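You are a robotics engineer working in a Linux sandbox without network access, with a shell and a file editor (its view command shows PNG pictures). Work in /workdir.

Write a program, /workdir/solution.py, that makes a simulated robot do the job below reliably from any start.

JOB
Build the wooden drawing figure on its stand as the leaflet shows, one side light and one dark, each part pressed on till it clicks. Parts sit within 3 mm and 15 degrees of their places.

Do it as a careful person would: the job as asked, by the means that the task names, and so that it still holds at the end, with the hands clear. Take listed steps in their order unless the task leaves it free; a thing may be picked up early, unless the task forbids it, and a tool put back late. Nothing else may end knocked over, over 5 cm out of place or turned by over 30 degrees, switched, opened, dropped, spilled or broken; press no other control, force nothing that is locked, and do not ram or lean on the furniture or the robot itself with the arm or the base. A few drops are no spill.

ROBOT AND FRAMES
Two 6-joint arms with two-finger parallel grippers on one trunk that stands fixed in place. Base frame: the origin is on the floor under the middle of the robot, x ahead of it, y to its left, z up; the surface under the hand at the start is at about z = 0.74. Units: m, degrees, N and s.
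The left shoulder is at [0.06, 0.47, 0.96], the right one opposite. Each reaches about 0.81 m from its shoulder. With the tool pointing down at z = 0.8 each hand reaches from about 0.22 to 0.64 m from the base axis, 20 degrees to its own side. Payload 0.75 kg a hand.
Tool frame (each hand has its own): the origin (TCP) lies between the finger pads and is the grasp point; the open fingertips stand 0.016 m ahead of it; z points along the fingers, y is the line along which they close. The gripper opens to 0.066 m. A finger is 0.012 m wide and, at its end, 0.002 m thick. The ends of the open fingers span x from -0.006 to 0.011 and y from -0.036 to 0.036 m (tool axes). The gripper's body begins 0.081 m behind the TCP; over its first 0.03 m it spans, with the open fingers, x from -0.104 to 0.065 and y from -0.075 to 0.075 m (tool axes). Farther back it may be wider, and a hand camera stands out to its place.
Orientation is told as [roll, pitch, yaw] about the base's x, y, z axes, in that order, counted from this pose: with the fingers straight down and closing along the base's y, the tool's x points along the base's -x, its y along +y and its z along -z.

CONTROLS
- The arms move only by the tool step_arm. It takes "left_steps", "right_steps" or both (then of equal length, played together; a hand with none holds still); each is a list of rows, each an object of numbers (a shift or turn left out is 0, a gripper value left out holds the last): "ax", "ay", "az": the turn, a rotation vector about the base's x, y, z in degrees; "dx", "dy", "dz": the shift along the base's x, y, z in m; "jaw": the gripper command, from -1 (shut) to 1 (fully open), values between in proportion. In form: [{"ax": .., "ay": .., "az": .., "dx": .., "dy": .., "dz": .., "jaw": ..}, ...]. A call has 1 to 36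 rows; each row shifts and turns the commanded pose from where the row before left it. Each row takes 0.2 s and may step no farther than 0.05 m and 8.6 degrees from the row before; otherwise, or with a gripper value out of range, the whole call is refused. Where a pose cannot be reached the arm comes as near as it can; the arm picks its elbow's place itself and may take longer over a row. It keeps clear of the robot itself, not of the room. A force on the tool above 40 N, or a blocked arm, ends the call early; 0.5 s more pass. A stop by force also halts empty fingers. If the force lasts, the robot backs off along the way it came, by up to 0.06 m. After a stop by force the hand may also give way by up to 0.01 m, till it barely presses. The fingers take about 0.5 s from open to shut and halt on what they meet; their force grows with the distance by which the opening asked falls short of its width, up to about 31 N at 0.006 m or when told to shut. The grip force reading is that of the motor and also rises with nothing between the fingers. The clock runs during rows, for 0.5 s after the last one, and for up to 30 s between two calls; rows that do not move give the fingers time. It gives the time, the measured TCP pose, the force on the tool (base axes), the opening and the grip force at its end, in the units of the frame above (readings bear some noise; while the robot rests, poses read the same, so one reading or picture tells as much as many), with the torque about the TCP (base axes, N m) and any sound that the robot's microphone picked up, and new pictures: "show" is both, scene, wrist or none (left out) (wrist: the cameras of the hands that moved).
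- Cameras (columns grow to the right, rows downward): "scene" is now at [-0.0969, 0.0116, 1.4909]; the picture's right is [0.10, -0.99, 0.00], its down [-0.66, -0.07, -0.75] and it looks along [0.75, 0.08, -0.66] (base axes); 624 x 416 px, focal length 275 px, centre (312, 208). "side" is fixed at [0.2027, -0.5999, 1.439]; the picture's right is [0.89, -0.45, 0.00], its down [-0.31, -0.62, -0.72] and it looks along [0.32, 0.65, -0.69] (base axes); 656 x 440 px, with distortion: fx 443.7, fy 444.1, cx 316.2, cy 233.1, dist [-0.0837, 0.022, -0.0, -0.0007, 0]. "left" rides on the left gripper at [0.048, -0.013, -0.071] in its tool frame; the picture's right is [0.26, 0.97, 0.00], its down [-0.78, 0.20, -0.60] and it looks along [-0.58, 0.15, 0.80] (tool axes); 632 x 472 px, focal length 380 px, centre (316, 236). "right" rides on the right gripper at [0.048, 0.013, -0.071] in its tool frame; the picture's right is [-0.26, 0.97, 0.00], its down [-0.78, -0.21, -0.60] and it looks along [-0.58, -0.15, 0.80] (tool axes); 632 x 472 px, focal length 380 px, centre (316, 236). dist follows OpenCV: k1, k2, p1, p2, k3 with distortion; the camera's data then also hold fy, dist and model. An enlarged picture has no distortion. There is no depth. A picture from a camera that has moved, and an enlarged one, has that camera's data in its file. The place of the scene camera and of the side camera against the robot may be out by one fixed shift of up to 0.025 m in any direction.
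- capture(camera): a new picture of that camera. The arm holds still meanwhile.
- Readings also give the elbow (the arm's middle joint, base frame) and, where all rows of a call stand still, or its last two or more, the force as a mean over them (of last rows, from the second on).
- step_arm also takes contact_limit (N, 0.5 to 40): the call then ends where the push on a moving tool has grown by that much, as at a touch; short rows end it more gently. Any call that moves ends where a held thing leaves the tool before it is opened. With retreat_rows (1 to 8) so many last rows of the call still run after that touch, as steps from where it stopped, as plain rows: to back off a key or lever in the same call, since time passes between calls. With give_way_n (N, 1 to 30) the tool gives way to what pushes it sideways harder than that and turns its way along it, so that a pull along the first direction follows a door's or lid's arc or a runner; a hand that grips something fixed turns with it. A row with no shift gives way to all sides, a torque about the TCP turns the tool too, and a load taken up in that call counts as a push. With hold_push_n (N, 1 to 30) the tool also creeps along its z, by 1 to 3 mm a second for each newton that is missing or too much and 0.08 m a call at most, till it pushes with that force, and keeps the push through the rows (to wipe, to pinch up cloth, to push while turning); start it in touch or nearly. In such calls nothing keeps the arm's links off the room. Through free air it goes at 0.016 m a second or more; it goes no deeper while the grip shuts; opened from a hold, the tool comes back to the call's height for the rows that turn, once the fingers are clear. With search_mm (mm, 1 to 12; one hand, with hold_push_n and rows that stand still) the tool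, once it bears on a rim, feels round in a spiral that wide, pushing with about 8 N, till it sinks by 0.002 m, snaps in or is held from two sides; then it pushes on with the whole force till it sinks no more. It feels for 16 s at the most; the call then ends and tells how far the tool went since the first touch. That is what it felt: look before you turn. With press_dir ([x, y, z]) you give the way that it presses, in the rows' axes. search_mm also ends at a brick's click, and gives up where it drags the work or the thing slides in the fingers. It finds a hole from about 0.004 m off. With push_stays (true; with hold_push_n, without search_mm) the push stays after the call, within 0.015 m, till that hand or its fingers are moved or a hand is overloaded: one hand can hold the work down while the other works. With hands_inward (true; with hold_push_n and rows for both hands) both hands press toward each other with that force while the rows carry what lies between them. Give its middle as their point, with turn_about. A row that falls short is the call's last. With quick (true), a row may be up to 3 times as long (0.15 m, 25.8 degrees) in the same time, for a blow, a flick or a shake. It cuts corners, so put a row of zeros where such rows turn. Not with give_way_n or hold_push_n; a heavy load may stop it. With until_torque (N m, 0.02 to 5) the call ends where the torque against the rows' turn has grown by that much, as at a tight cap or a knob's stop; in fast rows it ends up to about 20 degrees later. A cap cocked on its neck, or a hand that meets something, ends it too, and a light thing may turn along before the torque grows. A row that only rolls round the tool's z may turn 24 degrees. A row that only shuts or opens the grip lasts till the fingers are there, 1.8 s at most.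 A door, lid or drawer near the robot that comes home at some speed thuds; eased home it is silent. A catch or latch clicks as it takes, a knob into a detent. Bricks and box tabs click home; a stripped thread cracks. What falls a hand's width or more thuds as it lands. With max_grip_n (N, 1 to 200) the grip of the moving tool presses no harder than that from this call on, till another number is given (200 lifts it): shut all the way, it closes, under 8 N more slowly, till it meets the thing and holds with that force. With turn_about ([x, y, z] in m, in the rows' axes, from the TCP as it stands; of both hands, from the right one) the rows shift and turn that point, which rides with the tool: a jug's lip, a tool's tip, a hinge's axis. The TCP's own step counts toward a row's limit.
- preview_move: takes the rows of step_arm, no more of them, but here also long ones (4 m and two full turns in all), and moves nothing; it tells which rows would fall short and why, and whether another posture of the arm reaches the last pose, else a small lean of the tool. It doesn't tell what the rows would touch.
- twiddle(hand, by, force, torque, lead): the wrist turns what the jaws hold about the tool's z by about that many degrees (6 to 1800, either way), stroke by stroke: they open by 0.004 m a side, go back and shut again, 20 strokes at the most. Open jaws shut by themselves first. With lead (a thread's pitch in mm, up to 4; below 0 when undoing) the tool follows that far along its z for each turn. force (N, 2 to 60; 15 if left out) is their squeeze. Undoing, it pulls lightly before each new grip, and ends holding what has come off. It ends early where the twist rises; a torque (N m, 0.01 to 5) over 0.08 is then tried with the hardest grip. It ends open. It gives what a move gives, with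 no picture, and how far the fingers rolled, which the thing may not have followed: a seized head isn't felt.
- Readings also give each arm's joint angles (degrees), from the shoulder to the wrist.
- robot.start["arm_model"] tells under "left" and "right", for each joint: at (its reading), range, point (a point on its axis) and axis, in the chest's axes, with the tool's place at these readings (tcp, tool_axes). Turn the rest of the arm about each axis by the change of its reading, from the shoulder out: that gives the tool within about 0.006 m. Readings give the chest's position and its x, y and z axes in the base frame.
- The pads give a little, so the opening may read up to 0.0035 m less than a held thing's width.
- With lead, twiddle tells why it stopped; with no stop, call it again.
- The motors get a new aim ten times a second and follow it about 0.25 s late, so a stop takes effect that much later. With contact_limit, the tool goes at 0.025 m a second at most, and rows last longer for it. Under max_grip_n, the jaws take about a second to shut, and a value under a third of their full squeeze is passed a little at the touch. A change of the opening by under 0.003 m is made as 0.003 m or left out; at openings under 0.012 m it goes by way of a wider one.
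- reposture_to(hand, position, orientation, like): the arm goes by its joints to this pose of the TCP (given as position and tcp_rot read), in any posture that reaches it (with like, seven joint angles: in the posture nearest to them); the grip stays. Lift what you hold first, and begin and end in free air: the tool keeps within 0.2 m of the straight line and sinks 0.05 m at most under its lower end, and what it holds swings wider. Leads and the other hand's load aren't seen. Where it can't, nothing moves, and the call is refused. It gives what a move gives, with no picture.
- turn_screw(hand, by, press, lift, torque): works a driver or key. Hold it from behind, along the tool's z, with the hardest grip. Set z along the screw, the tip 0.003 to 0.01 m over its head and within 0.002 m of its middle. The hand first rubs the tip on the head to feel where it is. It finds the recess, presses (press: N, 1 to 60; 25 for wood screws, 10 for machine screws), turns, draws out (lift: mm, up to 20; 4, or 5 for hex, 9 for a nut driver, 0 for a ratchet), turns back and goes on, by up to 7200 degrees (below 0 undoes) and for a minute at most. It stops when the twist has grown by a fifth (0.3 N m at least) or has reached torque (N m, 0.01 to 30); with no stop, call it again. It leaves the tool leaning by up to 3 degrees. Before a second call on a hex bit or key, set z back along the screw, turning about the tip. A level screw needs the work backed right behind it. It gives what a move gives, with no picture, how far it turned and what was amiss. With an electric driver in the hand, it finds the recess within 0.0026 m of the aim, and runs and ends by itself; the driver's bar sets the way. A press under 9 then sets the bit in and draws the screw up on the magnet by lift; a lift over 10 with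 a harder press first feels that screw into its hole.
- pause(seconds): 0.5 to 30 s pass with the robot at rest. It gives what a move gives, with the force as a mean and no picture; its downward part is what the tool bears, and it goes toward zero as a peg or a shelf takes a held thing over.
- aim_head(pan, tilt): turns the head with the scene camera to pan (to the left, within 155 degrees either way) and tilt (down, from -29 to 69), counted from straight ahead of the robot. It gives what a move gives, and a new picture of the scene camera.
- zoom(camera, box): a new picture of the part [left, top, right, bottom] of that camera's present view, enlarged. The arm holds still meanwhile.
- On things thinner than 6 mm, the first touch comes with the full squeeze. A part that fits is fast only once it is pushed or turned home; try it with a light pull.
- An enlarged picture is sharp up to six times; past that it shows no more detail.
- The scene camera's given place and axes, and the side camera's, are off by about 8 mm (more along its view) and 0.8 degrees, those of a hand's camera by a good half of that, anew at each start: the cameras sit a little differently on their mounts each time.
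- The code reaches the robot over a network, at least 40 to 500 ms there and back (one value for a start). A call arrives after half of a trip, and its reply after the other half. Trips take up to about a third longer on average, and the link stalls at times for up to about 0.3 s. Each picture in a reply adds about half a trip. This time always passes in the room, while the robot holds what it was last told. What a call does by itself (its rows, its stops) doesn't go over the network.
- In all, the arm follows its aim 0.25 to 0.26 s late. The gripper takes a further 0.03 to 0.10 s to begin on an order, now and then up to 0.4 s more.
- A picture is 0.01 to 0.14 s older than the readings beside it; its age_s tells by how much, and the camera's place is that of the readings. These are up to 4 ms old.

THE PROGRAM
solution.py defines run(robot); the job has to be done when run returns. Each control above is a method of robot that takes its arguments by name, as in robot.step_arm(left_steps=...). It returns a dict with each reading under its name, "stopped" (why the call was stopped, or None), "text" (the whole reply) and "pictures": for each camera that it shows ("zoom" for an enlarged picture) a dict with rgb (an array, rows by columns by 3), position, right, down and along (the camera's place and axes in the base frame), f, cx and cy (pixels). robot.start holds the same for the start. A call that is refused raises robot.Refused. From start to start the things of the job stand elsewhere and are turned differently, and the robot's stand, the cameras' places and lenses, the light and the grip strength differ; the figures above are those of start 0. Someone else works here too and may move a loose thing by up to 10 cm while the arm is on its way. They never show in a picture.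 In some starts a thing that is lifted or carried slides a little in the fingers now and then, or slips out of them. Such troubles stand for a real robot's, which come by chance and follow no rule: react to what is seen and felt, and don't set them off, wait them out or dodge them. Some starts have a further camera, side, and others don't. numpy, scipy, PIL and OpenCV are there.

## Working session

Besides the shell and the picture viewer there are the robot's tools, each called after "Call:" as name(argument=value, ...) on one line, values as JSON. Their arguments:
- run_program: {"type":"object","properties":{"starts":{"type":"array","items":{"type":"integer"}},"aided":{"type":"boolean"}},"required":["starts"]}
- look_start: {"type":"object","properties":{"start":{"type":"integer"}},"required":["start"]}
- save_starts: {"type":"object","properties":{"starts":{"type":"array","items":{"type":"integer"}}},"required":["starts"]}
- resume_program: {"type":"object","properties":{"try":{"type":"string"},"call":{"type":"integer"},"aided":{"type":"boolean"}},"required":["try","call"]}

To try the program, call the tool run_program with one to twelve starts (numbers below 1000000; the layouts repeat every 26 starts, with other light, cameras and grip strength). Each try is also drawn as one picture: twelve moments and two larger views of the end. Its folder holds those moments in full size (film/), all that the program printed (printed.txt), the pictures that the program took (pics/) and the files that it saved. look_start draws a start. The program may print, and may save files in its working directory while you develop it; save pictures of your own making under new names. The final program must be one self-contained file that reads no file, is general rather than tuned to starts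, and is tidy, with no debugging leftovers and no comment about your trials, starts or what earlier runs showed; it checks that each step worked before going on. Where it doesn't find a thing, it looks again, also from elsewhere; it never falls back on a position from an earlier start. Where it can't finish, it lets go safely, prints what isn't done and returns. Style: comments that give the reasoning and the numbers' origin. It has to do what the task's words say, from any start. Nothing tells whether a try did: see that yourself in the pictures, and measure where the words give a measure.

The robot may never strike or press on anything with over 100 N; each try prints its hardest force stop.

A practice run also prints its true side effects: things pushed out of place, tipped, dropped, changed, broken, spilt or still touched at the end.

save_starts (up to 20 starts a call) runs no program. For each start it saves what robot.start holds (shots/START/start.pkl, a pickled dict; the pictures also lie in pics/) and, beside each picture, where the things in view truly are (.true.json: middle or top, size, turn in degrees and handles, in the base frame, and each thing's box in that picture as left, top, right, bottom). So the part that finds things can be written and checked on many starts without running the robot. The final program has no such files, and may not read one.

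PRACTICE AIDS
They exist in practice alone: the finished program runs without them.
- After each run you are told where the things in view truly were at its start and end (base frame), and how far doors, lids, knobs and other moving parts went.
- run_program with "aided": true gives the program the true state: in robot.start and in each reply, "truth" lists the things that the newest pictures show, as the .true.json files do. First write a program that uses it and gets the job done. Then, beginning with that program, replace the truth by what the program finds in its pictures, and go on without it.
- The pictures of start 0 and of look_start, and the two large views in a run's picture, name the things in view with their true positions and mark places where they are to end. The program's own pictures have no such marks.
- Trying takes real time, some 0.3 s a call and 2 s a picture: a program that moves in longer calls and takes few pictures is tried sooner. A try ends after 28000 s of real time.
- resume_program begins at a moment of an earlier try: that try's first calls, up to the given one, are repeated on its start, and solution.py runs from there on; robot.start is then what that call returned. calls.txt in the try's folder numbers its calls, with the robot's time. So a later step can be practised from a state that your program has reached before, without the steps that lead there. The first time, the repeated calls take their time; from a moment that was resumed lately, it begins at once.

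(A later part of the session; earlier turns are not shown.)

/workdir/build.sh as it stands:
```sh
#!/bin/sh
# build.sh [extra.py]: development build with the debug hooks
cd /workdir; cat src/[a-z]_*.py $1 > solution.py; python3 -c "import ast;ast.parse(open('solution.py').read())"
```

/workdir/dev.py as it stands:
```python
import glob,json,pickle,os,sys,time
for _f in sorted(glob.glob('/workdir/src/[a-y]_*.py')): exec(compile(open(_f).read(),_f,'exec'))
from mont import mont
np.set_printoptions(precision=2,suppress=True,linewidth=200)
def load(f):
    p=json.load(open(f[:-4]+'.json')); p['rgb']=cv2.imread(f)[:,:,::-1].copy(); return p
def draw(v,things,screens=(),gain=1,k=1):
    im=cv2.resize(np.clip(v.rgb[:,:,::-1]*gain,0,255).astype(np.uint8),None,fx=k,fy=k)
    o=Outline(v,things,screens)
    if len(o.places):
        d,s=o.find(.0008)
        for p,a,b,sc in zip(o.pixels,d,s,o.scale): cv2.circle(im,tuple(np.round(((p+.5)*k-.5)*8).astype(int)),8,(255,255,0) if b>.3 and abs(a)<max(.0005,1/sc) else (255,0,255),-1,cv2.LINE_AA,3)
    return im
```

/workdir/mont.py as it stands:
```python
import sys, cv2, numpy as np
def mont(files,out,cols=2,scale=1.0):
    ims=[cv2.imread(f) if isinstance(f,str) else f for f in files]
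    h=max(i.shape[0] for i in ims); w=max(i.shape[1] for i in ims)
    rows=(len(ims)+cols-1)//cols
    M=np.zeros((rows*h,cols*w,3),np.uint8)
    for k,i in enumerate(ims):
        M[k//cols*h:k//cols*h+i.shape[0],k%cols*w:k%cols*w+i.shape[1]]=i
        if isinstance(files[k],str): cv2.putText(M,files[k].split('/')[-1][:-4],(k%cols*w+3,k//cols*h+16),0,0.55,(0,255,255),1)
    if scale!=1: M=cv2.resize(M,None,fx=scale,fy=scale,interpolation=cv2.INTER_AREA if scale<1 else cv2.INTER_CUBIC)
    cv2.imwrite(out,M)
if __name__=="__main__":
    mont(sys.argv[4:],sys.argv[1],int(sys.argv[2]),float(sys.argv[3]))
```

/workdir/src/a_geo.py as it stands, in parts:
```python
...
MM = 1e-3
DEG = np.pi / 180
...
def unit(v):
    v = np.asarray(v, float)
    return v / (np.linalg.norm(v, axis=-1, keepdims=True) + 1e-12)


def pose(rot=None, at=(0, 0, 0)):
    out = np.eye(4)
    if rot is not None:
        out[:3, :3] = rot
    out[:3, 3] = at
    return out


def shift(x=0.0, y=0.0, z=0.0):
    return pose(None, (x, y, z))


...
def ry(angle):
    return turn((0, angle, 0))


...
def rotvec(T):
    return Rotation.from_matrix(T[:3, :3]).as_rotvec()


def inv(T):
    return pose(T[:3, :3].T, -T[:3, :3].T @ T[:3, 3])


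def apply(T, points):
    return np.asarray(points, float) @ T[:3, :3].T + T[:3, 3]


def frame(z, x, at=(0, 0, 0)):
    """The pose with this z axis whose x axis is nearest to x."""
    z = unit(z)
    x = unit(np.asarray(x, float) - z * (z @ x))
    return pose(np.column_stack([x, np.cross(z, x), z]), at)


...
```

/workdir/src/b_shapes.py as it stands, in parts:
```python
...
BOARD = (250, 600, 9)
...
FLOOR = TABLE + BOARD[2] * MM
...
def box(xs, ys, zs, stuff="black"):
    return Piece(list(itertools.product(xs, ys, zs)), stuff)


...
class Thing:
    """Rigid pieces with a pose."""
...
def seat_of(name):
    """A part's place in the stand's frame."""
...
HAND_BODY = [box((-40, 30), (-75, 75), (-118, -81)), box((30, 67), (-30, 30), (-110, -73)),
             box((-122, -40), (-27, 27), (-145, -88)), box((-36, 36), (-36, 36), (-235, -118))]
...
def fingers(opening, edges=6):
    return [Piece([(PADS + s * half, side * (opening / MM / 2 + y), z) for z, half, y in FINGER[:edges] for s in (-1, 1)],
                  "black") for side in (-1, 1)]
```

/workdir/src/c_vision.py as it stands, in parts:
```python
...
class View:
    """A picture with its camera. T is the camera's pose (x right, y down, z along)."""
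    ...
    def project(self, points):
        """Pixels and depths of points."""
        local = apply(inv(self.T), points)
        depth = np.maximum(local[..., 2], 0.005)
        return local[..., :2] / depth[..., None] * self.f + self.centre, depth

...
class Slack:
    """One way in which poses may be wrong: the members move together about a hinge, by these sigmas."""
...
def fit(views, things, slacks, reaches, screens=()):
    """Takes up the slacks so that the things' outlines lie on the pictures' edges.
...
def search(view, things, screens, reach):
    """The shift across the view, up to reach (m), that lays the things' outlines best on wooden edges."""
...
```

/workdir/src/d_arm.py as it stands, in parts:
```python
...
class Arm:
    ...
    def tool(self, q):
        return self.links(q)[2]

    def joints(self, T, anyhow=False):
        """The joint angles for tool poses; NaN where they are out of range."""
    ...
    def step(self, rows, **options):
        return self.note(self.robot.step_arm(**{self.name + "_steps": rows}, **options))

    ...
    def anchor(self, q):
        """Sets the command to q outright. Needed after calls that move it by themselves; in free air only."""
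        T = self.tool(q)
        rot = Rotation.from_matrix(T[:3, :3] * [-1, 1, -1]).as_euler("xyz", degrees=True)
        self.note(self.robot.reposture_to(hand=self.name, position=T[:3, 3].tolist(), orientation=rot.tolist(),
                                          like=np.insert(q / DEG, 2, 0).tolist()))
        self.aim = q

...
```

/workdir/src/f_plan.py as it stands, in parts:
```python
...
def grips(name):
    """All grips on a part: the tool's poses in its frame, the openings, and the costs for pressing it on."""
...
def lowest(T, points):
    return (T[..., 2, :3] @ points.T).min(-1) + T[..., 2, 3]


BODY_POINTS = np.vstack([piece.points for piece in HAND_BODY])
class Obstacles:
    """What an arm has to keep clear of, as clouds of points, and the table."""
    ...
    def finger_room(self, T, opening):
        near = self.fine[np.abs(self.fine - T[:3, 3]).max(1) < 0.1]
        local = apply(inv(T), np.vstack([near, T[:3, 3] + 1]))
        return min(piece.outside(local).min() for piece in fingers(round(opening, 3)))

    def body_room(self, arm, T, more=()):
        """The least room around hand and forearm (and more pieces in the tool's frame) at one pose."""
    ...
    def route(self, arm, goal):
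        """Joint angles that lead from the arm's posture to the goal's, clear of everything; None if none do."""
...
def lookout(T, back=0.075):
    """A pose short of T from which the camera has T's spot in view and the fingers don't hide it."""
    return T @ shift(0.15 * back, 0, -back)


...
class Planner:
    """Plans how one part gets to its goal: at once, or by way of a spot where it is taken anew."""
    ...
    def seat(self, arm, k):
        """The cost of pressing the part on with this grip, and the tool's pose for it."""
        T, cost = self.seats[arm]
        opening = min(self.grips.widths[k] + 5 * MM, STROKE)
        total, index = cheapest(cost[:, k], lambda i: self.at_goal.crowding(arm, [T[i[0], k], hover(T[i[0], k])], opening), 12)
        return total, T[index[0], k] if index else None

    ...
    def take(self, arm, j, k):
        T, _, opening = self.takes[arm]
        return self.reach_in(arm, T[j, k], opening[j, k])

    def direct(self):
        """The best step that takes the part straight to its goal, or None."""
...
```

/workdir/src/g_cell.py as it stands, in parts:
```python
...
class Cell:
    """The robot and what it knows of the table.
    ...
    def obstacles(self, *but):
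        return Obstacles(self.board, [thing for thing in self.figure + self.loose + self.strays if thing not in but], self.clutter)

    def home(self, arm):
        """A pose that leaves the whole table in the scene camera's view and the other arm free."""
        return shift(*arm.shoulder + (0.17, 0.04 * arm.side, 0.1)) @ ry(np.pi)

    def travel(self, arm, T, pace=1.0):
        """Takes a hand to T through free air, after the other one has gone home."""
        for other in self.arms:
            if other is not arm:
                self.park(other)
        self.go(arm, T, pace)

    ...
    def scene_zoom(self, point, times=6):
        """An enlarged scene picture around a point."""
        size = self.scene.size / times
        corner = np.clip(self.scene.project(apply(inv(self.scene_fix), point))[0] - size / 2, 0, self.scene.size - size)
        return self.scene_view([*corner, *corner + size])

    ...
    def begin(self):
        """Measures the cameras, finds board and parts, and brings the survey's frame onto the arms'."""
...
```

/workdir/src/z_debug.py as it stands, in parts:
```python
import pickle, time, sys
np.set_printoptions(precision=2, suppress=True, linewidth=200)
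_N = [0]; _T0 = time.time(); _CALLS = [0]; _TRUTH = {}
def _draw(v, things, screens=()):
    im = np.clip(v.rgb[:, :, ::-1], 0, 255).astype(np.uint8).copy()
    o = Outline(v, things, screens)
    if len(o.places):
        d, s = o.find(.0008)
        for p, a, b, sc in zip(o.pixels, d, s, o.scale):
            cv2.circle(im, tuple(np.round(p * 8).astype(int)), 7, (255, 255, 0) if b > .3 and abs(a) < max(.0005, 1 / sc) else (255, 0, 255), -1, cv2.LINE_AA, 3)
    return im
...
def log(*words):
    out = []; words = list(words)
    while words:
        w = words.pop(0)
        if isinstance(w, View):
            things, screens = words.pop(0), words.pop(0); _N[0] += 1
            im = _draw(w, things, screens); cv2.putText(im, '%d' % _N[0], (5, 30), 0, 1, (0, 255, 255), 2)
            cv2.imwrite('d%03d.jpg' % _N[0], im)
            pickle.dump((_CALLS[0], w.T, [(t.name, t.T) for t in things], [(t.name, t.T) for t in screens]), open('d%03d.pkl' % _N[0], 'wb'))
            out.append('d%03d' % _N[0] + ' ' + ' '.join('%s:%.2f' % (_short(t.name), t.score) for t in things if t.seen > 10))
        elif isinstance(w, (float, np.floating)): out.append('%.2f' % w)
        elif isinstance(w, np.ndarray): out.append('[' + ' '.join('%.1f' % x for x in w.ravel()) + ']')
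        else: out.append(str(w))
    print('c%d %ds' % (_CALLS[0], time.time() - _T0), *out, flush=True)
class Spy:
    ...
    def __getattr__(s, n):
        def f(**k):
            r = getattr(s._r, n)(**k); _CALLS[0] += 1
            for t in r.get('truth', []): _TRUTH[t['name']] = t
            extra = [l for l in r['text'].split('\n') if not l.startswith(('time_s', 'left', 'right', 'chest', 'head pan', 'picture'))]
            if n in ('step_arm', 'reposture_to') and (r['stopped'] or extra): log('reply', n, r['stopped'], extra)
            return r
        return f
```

View /workdir/v/m.png

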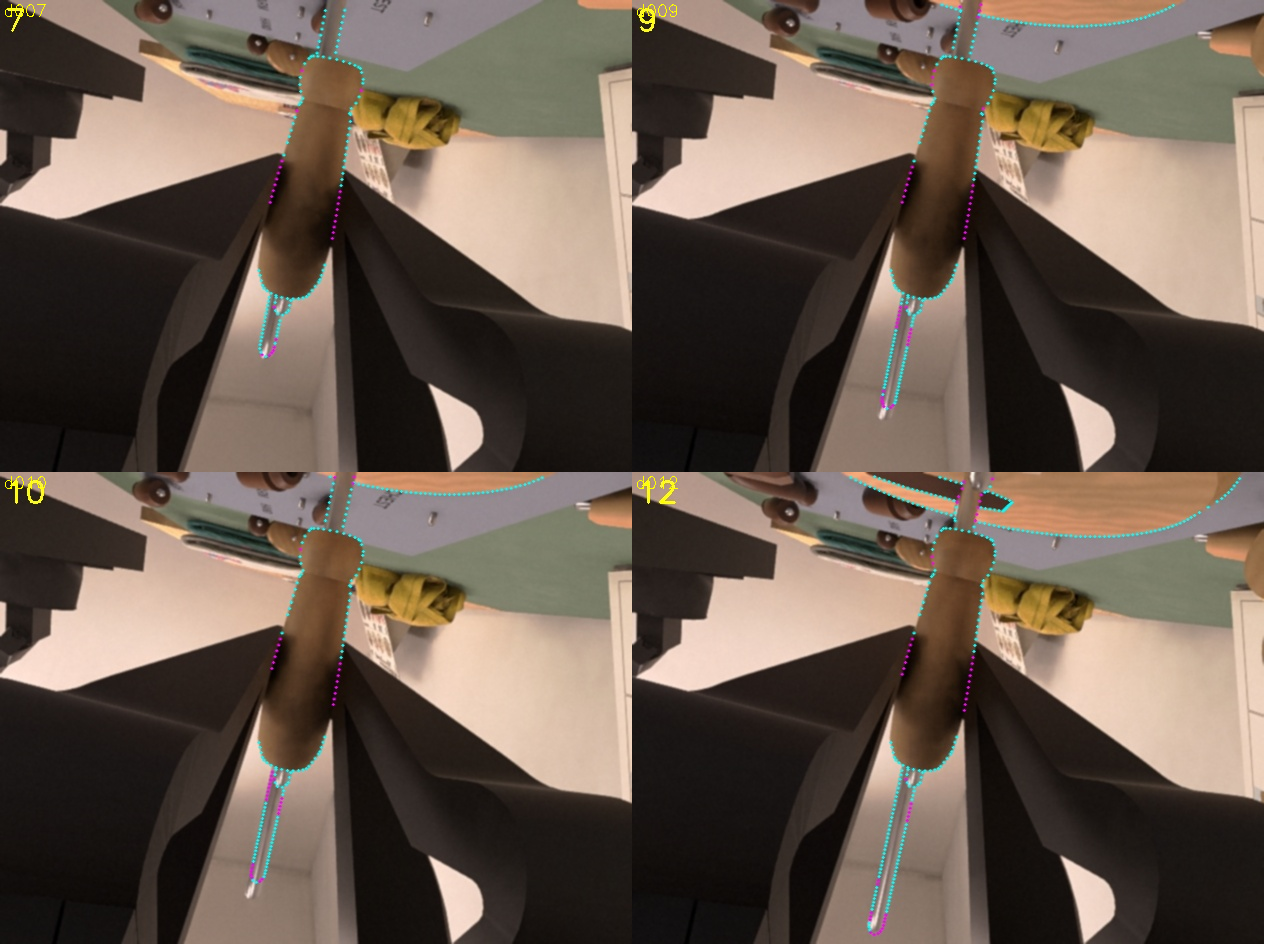

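```bash
cd /workdir; cat t_survey.py st.py; python3 - <<'E'
import re
s=open('src/z_debug.py').read()
s=s.replace("print('c%d %ds' % (_CALLS[0], time.time() - _T0), *out, flush=True)","print('c%d %ds' % (_CALLS[0], time.time() - _T0), *out, file=_LOG, flush=True)")
s=s.replace("_TRUTH = {}\n","_TRUTH = {}; _LOG = open('log.txt', 'w'); _RAW = open('raw.txt', 'w')\n")
s=s.replace("""            extra = [l for l in r['text'].split('\\n') if not l.startswith(('time_s', 'left', 'right', 'chest', 'head pan', 'picture'))]
""","""            print('#%d' % _CALLS[0], n, {a: ('%d rows' % len(b), np.round(np.sum([[w.get(x, 0) for x in ('dx', 'dy', 'dz')] for w in b], 0), 4).tolist(), b[-1].get('jaw')) if a.endswith('steps') else b for a, b in k.items()}, '\\n' + r['text'], file=_RAW, flush=True)
            extra = [l for l in r['text'].split('\\n') if not re.match(r'(time_s|(left|right)_(position|tcp_rot|force|mean force|moment|mean moment|finger_gap|grasp_force|joint angles|elbow)|chest (position|axes)|head pan, tilt):', l)]
""")
s=s.replace("import pickle, time, sys","import pickle, time, sys, re")
open('src/z_debug.py','w').write(s)
E
cat > e7.py <<'E'
def dump(c, name='state.pkl'):
    pickle.dump(dict(things={n: t.T for n, t in c.things.items()}, board=c.board.T, clutter=c.clutter, fix=c.scene_fix, built=c.built,
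        arms={a.name: dict(camera=a.camera, off=a.off, askew=a.askew, aim=a.aim, q=a.q) for a in c.arms}), open(name, 'wb'))
def run(robot):
    c = Cell(Spy(robot)); c.begin(); dump(c)
    name = 'light shin'
    thing = c.things[name]; goal = c.things['stand'].T @ seat_of(name)
    p = Planner(c.arms, thing, goal[None], c.obstacles(thing), c.spent, Obstacles(c.board, c.figure, c.clutter)); step = p.direct()
    arm = step.arm
    log('aim', arm.aim / DEG, arm.q / DEG, c.obstacles().route(arm, arm.joints(lookout(step.take), anyhow=True)))
    c.travel(arm, lookout(step.take))
    log('aim', arm.aim / DEG, arm.q / DEG)
E
./build.sh e7.py
```

```text
from dev import *
from st import T as TR
def topim(top,things,cl=None):
    im=np.clip(top.rgb[:,:,::-1]*125,0,255).astype(np.uint8).copy()
    for t in things:
        for p in t.pieces: cv2.polylines(im,[np.round(cv2.convexHull(top.cells(apply(t.T,p.points)))*8).astype(np.int32)],True,(255,255,0),1,cv2.LINE_AA,3)
    if cl is not None:
        for p in cl: cv2.circle(im,tuple(int(x) for x in ((p[:2]-AREA[:,0])/MM)[::-1]),1,(0,0,255))
    return im[::-1,::-1]
if __name__=="__main__":
  ims=[]
  for s in map(int,sys.argv[1:]):
    t0=time.time(); V=[View(load(f)) for f in sorted(glob.glob(f'runs/004_start{s}/pics/*zoom.png'))]
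    board=TopView(V).find_board(); z=V[0].T[2,3]; level(V,board); top=TopView(V); F=top.find(['stand']+ORDER,board)
    d={n:t.centre-TR[s]['weighted figure stand' if n=='stand' else n]['centre'] for n,t in F.items()}; m=np.median(list(d.values()),0)
    print(s,'t %.1f'%(time.time()-t0),'board %.2f'%board.score,'dz',round((V[0].T[2,3]-z)/MM),'off',(m/MM).round(),'missing',[n for n in ORDER if n not in F])
    print('   ',' '.join('%s:%.2f/%.2f/%d/%d'%(''.join(w[:2] for w in n.split()),t.score,t.merit,np.linalg.norm((d[n]-m)[:2])/MM,angle(t.T[:3,2],UP)/DEG-TR[s]['weighted figure stand' if n=='stand' else n]['tilt']) for n,t in F.items() if t.merit<1.45 or np.linalg.norm((d[n]-m)[:2])>.012))
    ims.append(topim(top,[board,*F.values()],top.clutter(board,F.values())))
  mont(ims,'v/a.png',2,.85)
import json,glob,pickle,numpy as np
T={}
for s in range(20):
    th={}
    for f in glob.glob(f'shots/{s}/pics/*.true.json'):
        for t in json.load(open(f))['things']: th[t['name']]=t
    T[s]=th
if __name__=="__main__":
  names=list(json.load(open('shots/0/pics/000_scene.true.json'))['things'])
  for n in names:
    n=n['name']
    print(n, T[0][n]['size'])
    print('  ',' | '.join('%d:%.3f %.3f %.3f y%d t%d'%(s,*T[s][n]['centre'],T[s][n]['yaw'],T[s][n]['tilt']) for s in T if n in T[s]))
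  print(set(k for s in T for k in T[s]))
  for s in range(20):
    d=pickle.load(open(f'shots/{s}/start.pkl','rb'))
    print(s,d['chest position'],[(c,p['rgb'].shape[:2],p['f'],np.round(p['position'],2).tolist() if c in('scene','side') else '') for c,p in d['pictures'].items()], d['arm_model']['left']['point'][1])
```

Call:
run_program(starts=[1])

```text
start 1: the program ran to its end; ended at 36 s after 10 calls; force stops 0; side effects: none; picture: runs/013_start1/film.png
truly, at the start (base frame, m): weighted figure stand middle [0.462, 0.02, 0.83], turned -90.0 degrees; light foot middle [0.602, -0.057, 0.749], turned 177.0 degrees; light shin middle [0.313, 0.248, 0.756], turned -180.0 degrees; light thigh middle [0.614, 0.214, 0.75], turned 100.0 degrees; dark foot middle [0.365, -0.057, 0.758], turned 86.0 degrees; dark shin middle [0.404, -0.12, 0.757], turned 61.0 degrees; dark thigh middle [0.477, -0.13, 0.759], turned 100.0 degrees; hips middle [0.416, 0.152, 0.764], turned 145.0 degrees; chest middle [0.311, -0.029, 0.762], turned -87.0 degrees; head middle [0.527, 0.24, 0.772], turned -90.0 degrees; light upper arm middle [0.569, 0.08, 0.757], turned -1.0 degrees; light forearm middle [0.391, 0.291, 0.755], turned -10.0 degrees; light hand middle [0.459, 0.243, 0.755], turned 8.0 degrees; dark upper arm middle [0.406, -0.073, 0.757], turned 96.0 degrees; dark forearm middle [0.468, -0.092, 0.755], turned -66.0 degrees; dark hand middle [0.54, -0.182, 0.755], turned 100.0 degrees
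truly, at the end (base frame, m): weighted figure stand middle [0.462, 0.02, 0.83], turned -90.0 degrees; light foot middle [0.602, -0.057, 0.749], turned 177.0 degrees; light shin middle [0.313, 0.248, 0.756], turned -180.0 degrees; light thigh middle [0.614, 0.214, 0.75], turned 100.0 degrees; dark foot middle [0.365, -0.057, 0.758], turned 86.0 degrees; dark shin middle [0.404, -0.12, 0.757], turned 61.0 degrees; dark thigh middle [0.477, -0.13, 0.759], turned 100.0 degrees; hips middle [0.416, 0.152, 0.764], turned 145.0 degrees; chest middle [0.311, -0.029, 0.762], turned -87.0 degrees; head middle [0.527, 0.24, 0.772], turned -90.0 degrees; light upper arm middle [0.569, 0.08, 0.757], turned -1.0 degrees; light forearm middle [0.391, 0.291, 0.755], turned -10.0 degrees; light hand middle [0.459, 0.243, 0.755], turned 8.0 degrees; dark upper arm middle [0.406, -0.073, 0.757], turned 96.0 degrees; dark forearm middle [0.468, -0.092, 0.755], turned -66.0 degrees; dark hand middle [0.54, -0.182, 0.755], turned 100.0 degrees
```

```bash
cd /workdir; cut -c1-420 runs/013_start1/log.txt | tail -4; grep -v -E '^(chest|head pan|.*moment|.*grasp_force|.*finger_gap|.*elbow)' runs/013_start1/raw.txt | awk '/^#(1|2|10) /{p=1} /^#[3-9] /{p=0} p' | cut -c1-260
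```

```text
c9 32s registered right [2.8 24.9 -0.7] [0.1 0.5 -1.2]
c9 32s aim [-13.2 -35.3 121.4 0.0 93.9 -13.2] [-13.2 -35.3 121.4 -0.0 93.9 -13.2] [array([ 1.23,  0.17,  2.34, -0.85,  0.78, -1.07])]
c10 49s reply step_arm None ["left joints allow a turn about the tool's z of: [30.0, -10.0]"]
c10 49s aim [71.8 11.8 136.5 -52.2 40.9 -53.0] [71.8 12.4 136.3 -52.3 40.7 -52.2]
#1 reposture_to {'hand': 'left', 'position': [0.22999999999999995, 0.5096999999999999, 1.0601], 'orientation': [-2.484821929044796e-15, 1.2722218725854067e-14, -1.7655625192200634e-31], 'like': [-13.2405199151872, -35.27092432302937, 0.0, 121.35018983891474, 1
time_s: 2.0
left_position: [0.2318, 0.5091, 1.0584]
left_tcp_rot: [-0.1, 0.7, -0.1]
left_force: [5.6, -0.7, 4.0]
left_joint angles: [-12.7, -34.6, 0.0, 121.2, -0.1, 94.0, -12.9]
right_position: [0.3445, -0.0679, 0.9843]
right_tcp_rot: [-1.0, 0.9, -0.2]
right_force: [-0.3, 0.1, 0.0]
right_joint angles: [54.6, 29.0, 0.0, 62.9, 0.2, 89.6, 54.8]
#2 reposture_to {'hand': 'right', 'position': [0.22999999999999995, -0.5103, 1.0601], 'orientation': [2.484821929044796e-15, 1.2722218725854067e-14, 1.7655625192200634e-31], 'like': [-13.2405199151872, -35.27092432302937, 0.0, 121.35018983891474, 1.61087250903
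time_s: 4.3
left_position: [0.2306, 0.5091, 1.0584]
left_tcp_rot: [-0.1, 0.7, -0.2]
left_force: [5.5, -0.3, 4.0]
left_joint angles: [-12.8, -34.7, 0.0, 121.4, -0.1, 94.1, -13.0]
right_position: [0.2311, -0.5103, 1.0589]
right_tcp_rot: [0.1, 0.6, -0.1]
right_force: [6.2, 0.4, 2.8]
right_joint angles: [-13.1, -34.6, 0.0, 121.2, -0.1, 94.0, -13.1]
#10 step_arm {'left_steps': ('29 rows', [0.0182, -0.2821, -0.2441], None)} 
time_s: 35.7
left_position: [0.248, 0.227, 0.8132]
left_tcp_rot: [0.2, 31.2, -167.4]
left_force: [0.9, -1.5, 3.5]
left_joint angles: [71.9, 12.4, 0.0, 136.2, -52.3, 40.7, -52.2]
right_position: [0.2292, -0.5099, 1.0571]
right_tcp_rot: [0.2, 0.9, -0.1]
right_force: [1.9, 0.1, 0.2]
right_joint angles: [-13.2, -34.9, 0.0, 121.7, 0.0, 94.1, -13.1]
left joints allow a turn about the tool's z of: [30.0, -10.0]
```

```bash
cd /workdir; cat > solution.py <<'E'
def run(robot):
    print(robot.start['text'])
    print(robot.start.get('arm_model'))
E
```

```text
(no output)
```

Call:
resume_program(try="012_start1", call=10)

```text
start 1: the program ran to its end; ended at 37 s after 0 calls; force stops 0; side effects: none; picture: runs/014_start1/film.png
truly, at the start (base frame, m): weighted figure stand middle [0.462, 0.02, 0.83], turned -90.0 degrees; light foot middle [0.602, -0.057, 0.749], turned 177.0 degrees; light shin middle [0.313, 0.248, 0.756], turned -180.0 degrees; light thigh middle [0.614, 0.214, 0.75], turned 100.0 degrees; dark foot middle [0.365, -0.057, 0.758], turned 86.0 degrees; dark shin middle [0.404, -0.12, 0.757], turned 61.0 degrees; dark thigh middle [0.477, -0.13, 0.759], turned 100.0 degrees; hips middle [0.416, 0.152, 0.764], turned 145.0 degrees; chest middle [0.311, -0.029, 0.762], turned -87.0 degrees; head middle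 [0.527, 0.24, 0.772], turned -90.0 degrees; light upper arm middle [0.569, 0.08, 0.757], turned -1.0 degrees; light forearm middle [0.391, 0.291, 0.755], turned -10.0 degrees; light hand middle [0.459, 0.243, 0.755], turned 8.0 degrees; dark upper arm middle [0.406, -0.073, 0.757], turned 96.0 degrees; dark forearm middle [0.468, -0.092, 0.755], turned -66.0 degrees; dark hand middle [0.54, -0.182, 0.755], turned 100.0 degrees
truly, at the end (base frame, m): weighted figure stand middle [0.462, 0.02, 0.83], turned -90.0 degrees; light foot middle [0.602, -0.057, 0.749], turned 177.0 degrees; light shin middle [0.313, 0.248, 0.756], turned -180.0 degrees; light thigh middle [0.614, 0.214, 0.75], turned 100.0 degrees; dark foot middle [0.365, -0.057, 0.758], turned 86.0 degrees; dark shin middle [0.404, -0.12, 0.757], turned 61.0 degrees; dark thigh middle [0.477, -0.13, 0.759], turned 100.0 degrees; hips middle [0.416, 0.152, 0.764], turned 145.0 degrees; chest middle [0.311, -0.029, 0.762], turned -87.0 degrees; head middle [0.527, 0.24, 0.772], turned -90.0 degrees; light upper arm middle [0.569, 0.08, 0.757], turned -1.0 degrees; light forearm middle [0.391, 0.291, 0.755], turned -10.0 degrees; light hand middle [0.459, 0.243, 0.755], turned 8.0 degrees; dark upper arm middle [0.406, -0.073, 0.757], turned 96.0 degrees; dark forearm middle [0.468, -0.092, 0.755], turned -66.0 degrees; dark hand middle [0.54, -0.182, 0.755], turned 100.0 degrees
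time_s: 36.5
left_position: [0.2463, 0.2306, 0.8094]
left_tcp_rot: [1.4, 26.9, -168.2]
left_force: [1.1, -1.7, 3.5]
left_moment: [-0.01, 0.02, 0.2]
left_finger_gap: 0.066
left_grasp_force: 0.0
left_joint angles: [69.1, 10.8, 0.0, 137.8, -49.1, 35.9, -57.7]
left_elbow: [0.1011, 0.363, 1.2441]
right_position: [0.229, -0.5099, 1.0565]
right_tcp_rot: [0.2, 0.9, -0.1]
right_force: [1.7, 0.6, 0.4]
right_moment: [-0.04, -0.03, -0.04]
right_finger_gap: 0.066
right_grasp_force: 0.1
right_joint angles: [-13.3, -34.9, 0.0, 121.8, 0.0, 94.0, -13.2]
right_elbow: [-0.0589, -0.4419, 1.2401]
left joints allow a turn about the tool's z of: [30.0, -10.0]
chest position: [0.0, -0.0003, 0.9601]
chest axes: [[1.0, 0.0, 0.0], [0.0, 1.0, 0.0], [0.0, 0.0, 1.0]]
head pan, tilt: [0.0, 50.0]
{'left': {'at': [40.53, 7.59, 0.0, 89.17, -0.02, 84.51, 40.29], 'range': [[-175.0, 175.0], [-104.0, 70.0], [0.0, 0.0], [2.0, 178.0], [-175.0, 175.0], [-105.0, 126.0], [-175.0, 175.0]], 'point': [[0.06, 0.47, -0.048], [0.06, 0.47, 0.0], [0.06, 0.47, 0.0], [0.135, 0.4059, 0.2895], [0.2859, 0.2768, 0.266], [0.3614, 0.2123, 0.2542], [0.3597, 0.2138, 0.1495]], 'axis': [[0.0, 0.0, -1.0], [0.6499, 0.76, 0.0], [0.0, 0.0, 0.0], [0.6499, 0.76, 0.0], [-0.7548, 0.6454, 0.1175], [0.6499, 0.76, 0.0003], [0.0165, -0.0145, 0.9998]], 'slides': [False, False, False, False, False, False, False], 'tcp': [0.3582, 0.2152, 0.0546], 'tool_axes': [[-0.9999, 0.0033, 0.0157], [0.0035, 0.9999, 0.0144], [-0.0157, 0.0145, -0.9998]]}, 'right': {'at': [54.64, 28.98, 0.0, 62.85, 0.08, 89.55, 54.78], 'range': [[-175.0, 175.0], [-104.0, 70.0], [0.0, 0.0], [2.0, 178.0], [-175.0, 175.0], [-105.0, 126.0], [-175.0, 175.0]], 'point': [[0.06, -0.47, -0.0481], [0.06, -0.47, 0.0], [0.06, -0.47, 0.0], [0.1743, -0.309, 0.2336], [0.29, -0.1459, 0.2272], [0.3478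, -0.0644, 0.224], [0.3462, -0.0664, 0.1192]], 'axis': [[0.0, 0.0, 1.0], [-0.8155, 0.5787, 0.0], [0.0, 0.0, 0.0], [-0.8155, 0.5787, 0.0], [0.5784, 0.8151, -0.0321], [-0.8155, 0.5787, 0.0014], [-0.0151, -0.0189, -0.9997]], 'slides': [False, False, False, False, False, False, False], 'tcp': [0.3448, -0.0682, 0.0243], 'tool_axes': [[-0.9999, 0.0035, 0.0143], [0.0032, 0.9998, -0.019], [-0.0143, -0.0189, -0.9997]]}}
```

```bash
cd /workdir; cat > solution.py <<'E'
def run(robot):
    for rows in ([{'dz':-.01}]*7, [{'dx':.01,'dz':-.01}]*7, [{'az':8}]*7,[{'az':-8}]*7, [{'dx':-.02}]*7):
        r=robot.preview_move(left_steps=rows); print(rows[0], [k for k in r if k!='text'], r['text'][:700])
    r=robot.step_arm(left_steps=[{'dz':-.01}]*5); print(r['text'][:500], r['stopped'])
    r=robot.step_arm(left_steps=[{'dz':.01}]*5); print(r['text'][:100], r['stopped'])
E
```

```text
(no output)
```

Call:
resume_program(try="012_start1", call=10)

```text
start 1: the program ran to its end; ended at 40 s after 7 calls; force stops 0; side effects: none; picture: runs/015_start1/film.png
truly, at the start (base frame, m): weighted figure stand middle [0.462, 0.02, 0.83], turned -90.0 degrees; light foot middle [0.602, -0.057, 0.749], turned 177.0 degrees; light shin middle [0.313, 0.248, 0.756], turned -180.0 degrees; light thigh middle [0.614, 0.214, 0.75], turned 100.0 degrees; dark foot middle [0.365, -0.057, 0.758], turned 86.0 degrees; dark shin middle [0.404, -0.12, 0.757], turned 61.0 degrees; dark thigh middle [0.477, -0.13, 0.759], turned 100.0 degrees; hips middle [0.416, 0.152, 0.764], turned 145.0 degrees; chest middle [0.311, -0.029, 0.762], turned -87.0 degrees; head middle [0.527, 0.24, 0.772], turned -90.0 degrees; light upper arm middle [0.569, 0.08, 0.757], turned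 -1.0 degrees; light forearm middle [0.391, 0.291, 0.755], turned -10.0 degrees; light hand middle [0.459, 0.243, 0.755], turned 8.0 degrees; dark upper arm middle [0.406, -0.073, 0.757], turned 96.0 degrees; dark forearm middle [0.468, -0.092, 0.755], turned -66.0 degrees; dark hand middle [0.54, -0.182, 0.755], turned 100.0 degrees
truly, at the end (base frame, m): weighted figure stand middle [0.462, 0.02, 0.83], turned -90.0 degrees; light foot middle [0.602, -0.057, 0.749], turned 177.0 degrees; light shin middle [0.313, 0.248, 0.756], turned -180.0 degrees; light thigh middle [0.614, 0.214, 0.75], turned 100.0 degrees; dark foot middle [0.365, -0.057, 0.758], turned 86.0 degrees; dark shin middle [0.404, -0.12, 0.757], turned 61.0 degrees; dark thigh middle [0.477, -0.13, 0.759], turned 100.0 degrees; hips middle [0.416, 0.152, 0.764], turned 145.0 degrees; chest middle [0.311, -0.029, 0.762], turned -87.0 degrees; head middle [0.527, 0.24, 0.772], turned -90.0 degrees; light upper arm middle [0.569, 0.08, 0.757], turned -1.0 degrees; light forearm middle [0.391, 0.291, 0.755], turned -10.0 degrees; light hand middle [0.459, 0.243, 0.755], turned 8.0 degrees; dark upper arm middle [0.406, -0.073, 0.757], turned 96.0 degrees; dark forearm middle [0.468, -0.092, 0.755], turned -66.0 degrees; dark hand middle [0.54, -0.182, 0.755], turned 100.0 degrees
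{'dz': -0.01} ['stopped', 'left hand would fall short', 'pictures'] left hand would fall short: row 2, 3, 4, 5, 6, 7 (row 2: the arm would meet the robot's body; short by 0.008 m and 0.0 degrees; no clear posture reaches the last pose from here; it does with the tool turned by [-5.0, 29.0, -1.0] degrees about the base axes)
{'dx': 0.01, 'dz': -0.01} ['stopped', 'left hand would fall short', 'pictures'] left hand would fall short: row 2, 3, 4, 5, 6, 7 (row 2: the arm would meet the robot's body; short by 0.012 m and 0.0 degrees; no clear posture reaches the last pose from here; it does with the tool turned by [-3.0, 15.0, 0.0] degrees about the base axes)
{'az': 8} ['stopped', 'left hand would fall short', 'pictures'] left hand would fall short: row 5, 6, 7 (row 5: the arm would meet the robot's body; short by 0.0 m and 5.0 degrees; another posture of the arm reaches the last pose)
{'az': -8} ['stopped', 'every row is in reach', 'pictures'] every row is in reach
{'dx': -0.02} ['stopped', 'left hand would fall short', 'pictures'] left hand would fall short: row 2, 3, 4, 5, 6, 7 (row 2: the arm would meet the robot's body; short by 0.02 m and 0.0 degrees; no clear posture reaches the last pose from here)
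time_s: 38.5
left_position: [0.246, 0.2305, 0.7994]
left_tcp_rot: [1.1, 26.9, -169.0]
left_force: [0.0, -1.8, 3.9]
left_moment: [0.13, 0.02, -0.01]
left_finger_gap: 0.066
left_grasp_force: 0.0
left_joint angles: [69.2, 12.8, 0.0, 138.0, -51.7, 34.4, -55.3]
left_elbow: [0.1042, 0.354, 1.2388]
left hand out of reach, approached as far as the arm can: row 2 (row 2: the arm would meet the robot's body; short by 0.009 m and 0.0 degrees)
right_position: [0.2289, -0.5099, 1.0565]
right_tcp_rot: [0.2, 0 None
time_s: 40.1
left_position: [0.243, 0.2386, 0.8413]
left_tcp_rot: [-0.5, 26.6, -169.6]
left_force: [ None
```

```bash
cd /workdir; cat src/a_geo.py > solution.py; cat >> solution.py <<'E'
import re
def run(robot):
    s=robot.start
    rot = Rotation.from_euler("xyz", s["left_tcp_rot"], degrees=True).as_matrix() * [-1, 1, -1]
    A=pose(rot,s['left_position'])
    def row(A,B): return dict(zip(("dx", "dy", "dz", "ax", "ay", "az"), np.r_[B[:3, 3] - A[:3, 3], rotvec(B @ inv(A)) / DEG].tolist()))
    def probe(B,d,n=34):
        r=robot.preview_move(left_steps=[row(A,B)]+[dict(zip(('dx','dy','dz'),d))]*n)
        m=re.search(r'row (\d+): ([^;]*); short by ([\d.]+)',r['text'])
        if not m: return 'ok'
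        k=int(m.group(1))
        return (np.round(B[:3,3]+np.array(d)*(k-1)-unit(d)*float(m.group(3)),3).tolist(),k,m.group(2)[-16:])
    for y in (0.05,.23):
      for x in (.16,.2,.23,.26,.28):
        print('down',x,y,probe(shift(x,y,.93)@ry(np.pi),(0,0,-.008)))
    for y in (0.05,.23,.35,.47):
      for z in (.7,.76,.8,.85):
        print('back',y,z,probe(shift(.42,y,z)@ry(np.pi),(-.01,0,0)))
E
```

```text
(no output)
```

Call:
run_program(starts=[1])

```text
start 1: the program ran to its end; ended at 5 s after 26 calls; force stops 0; side effects: none; picture: runs/016_start1/film.png
truly, at the start (base frame, m): weighted figure stand middle [0.462, 0.02, 0.83], turned -90.0 degrees; light foot middle [0.602, -0.057, 0.749], turned 177.0 degrees; light shin middle [0.313, 0.248, 0.756], turned -180.0 degrees; light thigh middle [0.614, 0.214, 0.75], turned 100.0 degrees; dark foot middle [0.365, -0.057, 0.758], turned 86.0 degrees; dark shin middle [0.404, -0.12, 0.757], turned 61.0 degrees; dark thigh middle [0.477, -0.13, 0.759], turned 100.0 degrees; hips middle [0.416, 0.152, 0.764], turned 145.0 degrees; chest middle [0.311, -0.029, 0.762], turned -87.0 degrees; head middle [0.527, 0.24, 0.772], turned -90.0 degrees; light upper arm middle [0.569, 0.08, 0.757], turned -1.0 degrees; light forearm middle [0.391, 0.291, 0.755], turned -10.0 degrees; light hand middle [0.459, 0.243, 0.755], turned 8.0 degrees; dark upper arm middle [0.406, -0.073, 0.757], turned 96.0 degrees; dark forearm middle [0.468, -0.092, 0.755], turned -66.0 degrees; dark hand middle [0.54, -0.182, 0.755], turned 100.0 degrees
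truly, at the end (base frame, m): weighted figure stand middle [0.462, 0.02, 0.83], turned -90.0 degrees; light foot middle [0.602, -0.057, 0.749], turned 177.0 degrees; light shin middle [0.313, 0.248, 0.756], turned -180.0 degrees; light thigh middle [0.614, 0.214, 0.75], turned 100.0 degrees; dark foot middle [0.365, -0.057, 0.758], turned 86.0 degrees; dark shin middle [0.404, -0.12, 0.757], turned 61.0 degrees; dark thigh middle [0.477, -0.13, 0.759], turned 100.0 degrees; hips middle [0.416, 0.152, 0.764], turned 145.0 degrees; chest middle [0.311, -0.029, 0.762], turned -87.0 degrees; head middle [0.527, 0.24, 0.772], turned -90.0 degrees; light upper arm middle [0.569, 0.08, 0.757], turned -1.0 degrees; light forearm middle [0.391, 0.291, 0.755], turned -10.0 degrees; light hand middle [0.459, 0.243, 0.755], turned 8.0 degrees; dark upper arm middle [0.406, -0.073, 0.757], turned 96.0 degrees; dark forearm middle [0.468, -0.092, 0.755], turned -66.0 degrees; dark hand middle [0.54, -0.182, 0.755], turned 100.0 degrees
down 0.16 0.05 ([0.16, 0.05, 0.845], 12, "the robot's body")
down 0.2 0.05 ([0.2, 0.05, 0.788], 20, "the robot's body")
down 0.23 0.05 ([0.23, 0.05, 0.759], 23, "the robot's body")
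down 0.26 0.05 ok
down 0.28 0.05 ok
down 0.16 0.23 ([0.16, 0.23, 0.845], 13, "the robot's body")
down 0.2 0.23 ([0.2, 0.23, 0.788], 20, "the robot's body")
down 0.23 0.23 ([0.23, 0.23, 0.759], 23, "the robot's body")
down 0.26 0.23 ok
down 0.28 0.23 ok
back 0.05 0.7 ([0.244, 0.05, 0.7], 19, "the robot's body")
back 0.05 0.76 ([0.206, 0.05, 0.76], 23, "the robot's body")
back 0.05 0.8 ([0.195, 0.05, 0.8], 24, "the robot's body")
back 0.05 0.85 ok
back 0.23 0.7 ([0.244, 0.23, 0.7], 19, "the robot's body")
back 0.23 0.76 ([0.206, 0.23, 0.76], 23, "the robot's body")
back 0.23 0.8 ([0.195, 0.23, 0.8], 24, "the robot's body")
back 0.23 0.85 ok
back 0.35 0.7 ([0.244, 0.35, 0.7], 19, "the robot's body")
back 0.35 0.76 ([0.206, 0.35, 0.76], 23, "the robot's body")
back 0.35 0.8 ([0.195, 0.35, 0.8], 24, "the robot's body")
back 0.35 0.85 ([0.167, 0.35, 0.85], 27, "the robot's body")
back 0.47 0.7 ([0.249, 0.47, 0.7], 19, 'rom this posture')
back 0.47 0.76 ([0.234, 0.47, 0.76], 20, "the robot's body")
back 0.47 0.8 ([0.226, 0.47, 0.8], 21, "the robot's body")
back 0.47 0.85 ([0.189, 0.47, 0.85], 25, "the robot's body")
```

```bash
cd /workdir
cat >> dev.py <<'E'
class Fake:
    def __init__(s,start): s.start=pickle.load(open(f'/workdir/shots/{start%26 if start%26<20 else 0}/start.pkl','rb'))
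def cell(path):
    d=pickle.load(open(path,'rb')); s=int(path.split('start')[1].split('/')[0])
    c=Cell(Fake(s)); c.things={n:Thing(n,T) for n,T in d['things'].items()}; c.clutter=d['clutter']; c.built=d['built']; c.scene_fix=d['fix']
    a,l,t=np.divide(BOARD,(2,2,1)); c.board=Thing('board',d['board'],[box((-a,a),(-l,l),(-t,0),'board')])
    for a in c.arms:
        for k,v in d['arms'][a.name].items(): setattr(a,k,v)
        a.T=a.tool(a.q)
    return c
E
cat > t1.py <<'E'
from dev import *
c=cell('runs/013_start1/state.pkl')
for name in ['light foot','dark foot']:
    thing = c.things[name]; goal = c.things['stand'].T @ seat_of(name)
    ob=Obstacles(c.board, c.figure, c.clutter)
    p = Planner(c.arms, thing, goal[None], c.obstacles(thing), c.spent, ob)
    g=grips(name); print(name, thing.T[:3,0], len(g.costs))
    for a in c.arms:
        T,cost,op=p.takes[a]
        for k in range(len(g.costs)):
            if np.isfinite(g.costs[k]) and np.isfinite(cost[0,k]):
                S,sc=p.seats[a]
                print(a.name,k,g.poses[k][:3,2],'take %.1f %.1f'%(cost[0,k],p.take(a,0,k)),'seat %.1f %.1f'%(sc[0,k],p.seat(a,k)[0]),'low %.0f'%((lowest(S[0,k],BODY_POINTS)-FLOOR)/MM),'room %.0f %.0f'%(ob.body_room(a,S[0,k])/MM,ob.finger_room(S[0,k],g.widths[k]+.005)/MM), a.joints(S[0,k],True)/DEG)
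E
export OMP_NUM_THREADS=1 OPENBLAS_NUM_THREADS=1; python3 t1.py
```

```text
light foot [ 0.01 -0.02  1.  ] 192
dark foot [-0. -0.  1.] 192
right 30 [-1.  0.  0.] take 1.9 0.0 seat inf inf low -40 room -40 -7 [  34.71   65.1    83.6   120.61   73.23 -155.11]
```

```bash
cd /workdir; cat > e8.py <<'E'
def run(robot):
    c = Cell(Spy(robot))
    for a in c.arms: a.anchor(a.joints(c.home(a)))
    c.scene = View(robot.aim_head(pan=0, tilt=45)["pictures"]["scene"]); eye = c.scene.T[:3, 3]
    a = c.arms[0]; at = np.array([.36, -.05, 1.0]); out = []
    d = unit(at + (0, .09, 0) - eye); z = unit(np.array([0, -1., 0]) + d * d[1])
    for x in (np.cross(d, z), d):
        T = frame(z, x, at); q = a.joints(T); log(q / DEG)
        a.anchor(q); v = c.scene_zoom(apply(a.T, (0, 0, -.09)), 3); out.append((v, a.T))
        im = _draw(v, [], [])
        cv2.imwrite('h%d.png' % len(out), im)
    pickle.dump([(v.T, v.f, v.centre, T) for v, T in out], open('h.pkl', 'wb'))
E
./build.sh e8.py
```

```text
(no output)
```

Call:
run_program(starts=[1])

```text
start 1: the program crashed; ended at 9 s after 5 calls; force stops 0; side effects: none; picture: runs/017_start1/film.png
truly, at the start (base frame, m): weighted figure stand middle [0.462, 0.02, 0.83], turned -90.0 degrees; light foot middle [0.602, -0.057, 0.749], turned 177.0 degrees; light shin middle [0.313, 0.248, 0.756], turned -180.0 degrees; light thigh middle [0.614, 0.214, 0.75], turned 100.0 degrees; dark foot middle [0.365, -0.057, 0.758], turned 86.0 degrees; dark shin middle [0.404, -0.12, 0.757], turned 61.0 degrees; dark thigh middle [0.477, -0.13, 0.759], turned 100.0 degrees; hips middle [0.416, 0.152, 0.764], turned 145.0 degrees; chest middle [0.311, -0.029, 0.762], turned -87.0 degrees; head middle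 [0.527, 0.24, 0.772], turned -90.0 degrees; light upper arm middle [0.569, 0.08, 0.757], turned -1.0 degrees; light forearm middle [0.391, 0.291, 0.755], turned -10.0 degrees; light hand middle [0.459, 0.243, 0.755], turned 8.0 degrees; dark upper arm middle [0.406, -0.073, 0.757], turned 96.0 degrees; dark forearm middle [0.468, -0.092, 0.755], turned -66.0 degrees; dark hand middle [0.54, -0.182, 0.755], turned 100.0 degrees
truly, at the end (base frame, m): weighted figure stand middle [0.462, 0.02, 0.83], turned -90.0 degrees; light foot middle [0.602, -0.057, 0.749], turned 177.0 degrees; light shin middle [0.313, 0.248, 0.756], turned -180.0 degrees; light thigh middle [0.614, 0.214, 0.75], turned 100.0 degrees; dark foot middle [0.365, -0.057, 0.758], turned 86.0 degrees; dark shin middle [0.404, -0.12, 0.757], turned 61.0 degrees; dark thigh middle [0.477, -0.13, 0.759], turned 100.0 degrees; hips middle [0.416, 0.152, 0.764], turned 145.0 degrees; chest middle [0.311, -0.029, 0.762], turned -87.0 degrees; head middle [0.527, 0.24, 0.772], turned -90.0 degrees; light upper arm middle [0.569, 0.08, 0.757], turned -1.0 degrees; light forearm middle [0.391, 0.291, 0.755], turned -10.0 degrees; light hand middle [0.459, 0.243, 0.755], turned 8.0 degrees; dark upper arm middle [0.406, -0.073, 0.757], turned 96.0 degrees; dark forearm middle [0.468, -0.092, 0.755], turned -66.0 degrees; dark hand middle [0.54, -0.182, 0.755], turned 100.0 degrees
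  r = _umath_linalg.det(a, signature=signature)
Traceback (most recent call last):
  File "solution.py", line 1482, in run
    a.anchor(q); v = c.scene_zoom(apply(a.T, (0, 0, -.09)), 3); out.append((v, a.T))
    ~~~~~~~~^^^
  File "solution.py", line 659, in anchor
    rot = Rotation.from_matrix(T[:3, :3] * [-1, 1, -1]).as_euler("xyz", degrees=True)
          ~~~~~~~~~~~~~~~~~~~~^^^^^^^^^^^^^^^^^^^^^^^^^
  File "scipy/spatial/transform/_rotation.pyx", line 1159, in scipy.spatial.transform._rotation.Rotation.from_matrix
numpy.linalg.LinAlgError: SVD did not converge
```

```bash
cd /workdir; cat runs/017_start1/log.txt; ls runs/017_start1/pics; cat > t2.py <<'E'
from dev import *
import re
f=sorted(glob.glob('runs/017_start1/pics/*zoom.png'))[0]; v=View(load(f))
t=open('runs/017_start1/raw.txt').read().split('#4')[1]
g=lambda k:eval(re.search(k+r': (\[.*\])',t).group(1))
T=pose(Rotation.from_euler('xyz',g('left_tcp_rot'),degrees=True).as_matrix()*[-1,1,-1],g('left_position'))
h=Thing('h',T,fingers(.066))
fit([v],[h],[Slack([h],T,(10,10,10),2)],(25,20,15,10,6,4,3,2)); print(h.score,(inv(T)@h.T)[:3,3]/MM,rotvec(inv(T)@h.T)/DEG)
im=cv2.resize(np.clip((v.rgb[:,:,::-1]/255)**.6*255,0,255).astype(np.uint8),None,fx=2,fy=2)
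for p in [*HAND_BODY,*h.pieces]:
    px=(v.project(apply(h.T,p.points))[0]+.5)*2
    cv2.polylines(im,[cv2.convexHull(px.astype(np.int32))],True,(255,255,0),1)
for x in range(-120,81,20):
  for z in range(-220,21,20):
    cv2.circle(im,tuple(((v.project(apply(h.T,(x*MM,0,z*MM)))[0]+.5)*2).astype(int)),2,(0,0,255) if x and z else (0,255,0),-1)
cv2.imwrite('v/a.png',im)
E
python3 t2.py
```

```text
c2 6s [47.7 28.9 99.2 124.3 51.0 -93.1]
c4 11s [nan nan nan nan nan nan]
000_left.json
000_left.png
000_right.json
000_right.png
000_scene.json
000_scene.png
000_side.json
000_side.png
003_scene.json
003_scene.png
005_zoom.json
005_zoom.pngTraceback (most recent call last):
  File "/workdir/t2.py", line 6, in <module>
    T=pose(Rotation.from_euler('xyz',g('left_tcp_rot'),degrees=True).as_matrix()*[-1,1,-1],g('left_position'))
                                     ~^^^^^^^^^^^^^^^^
  File "/workdir/t2.py", line 5, in <lambda>
    g=lambda k:eval(re.search(k+r': (\[.*\])',t).group(1))
                    ^^^^^^^^^^^^^^^^^^^^^^^^^^^^^^^^^^
AttributeError: 'NoneType' object has no attribute 'group'
```

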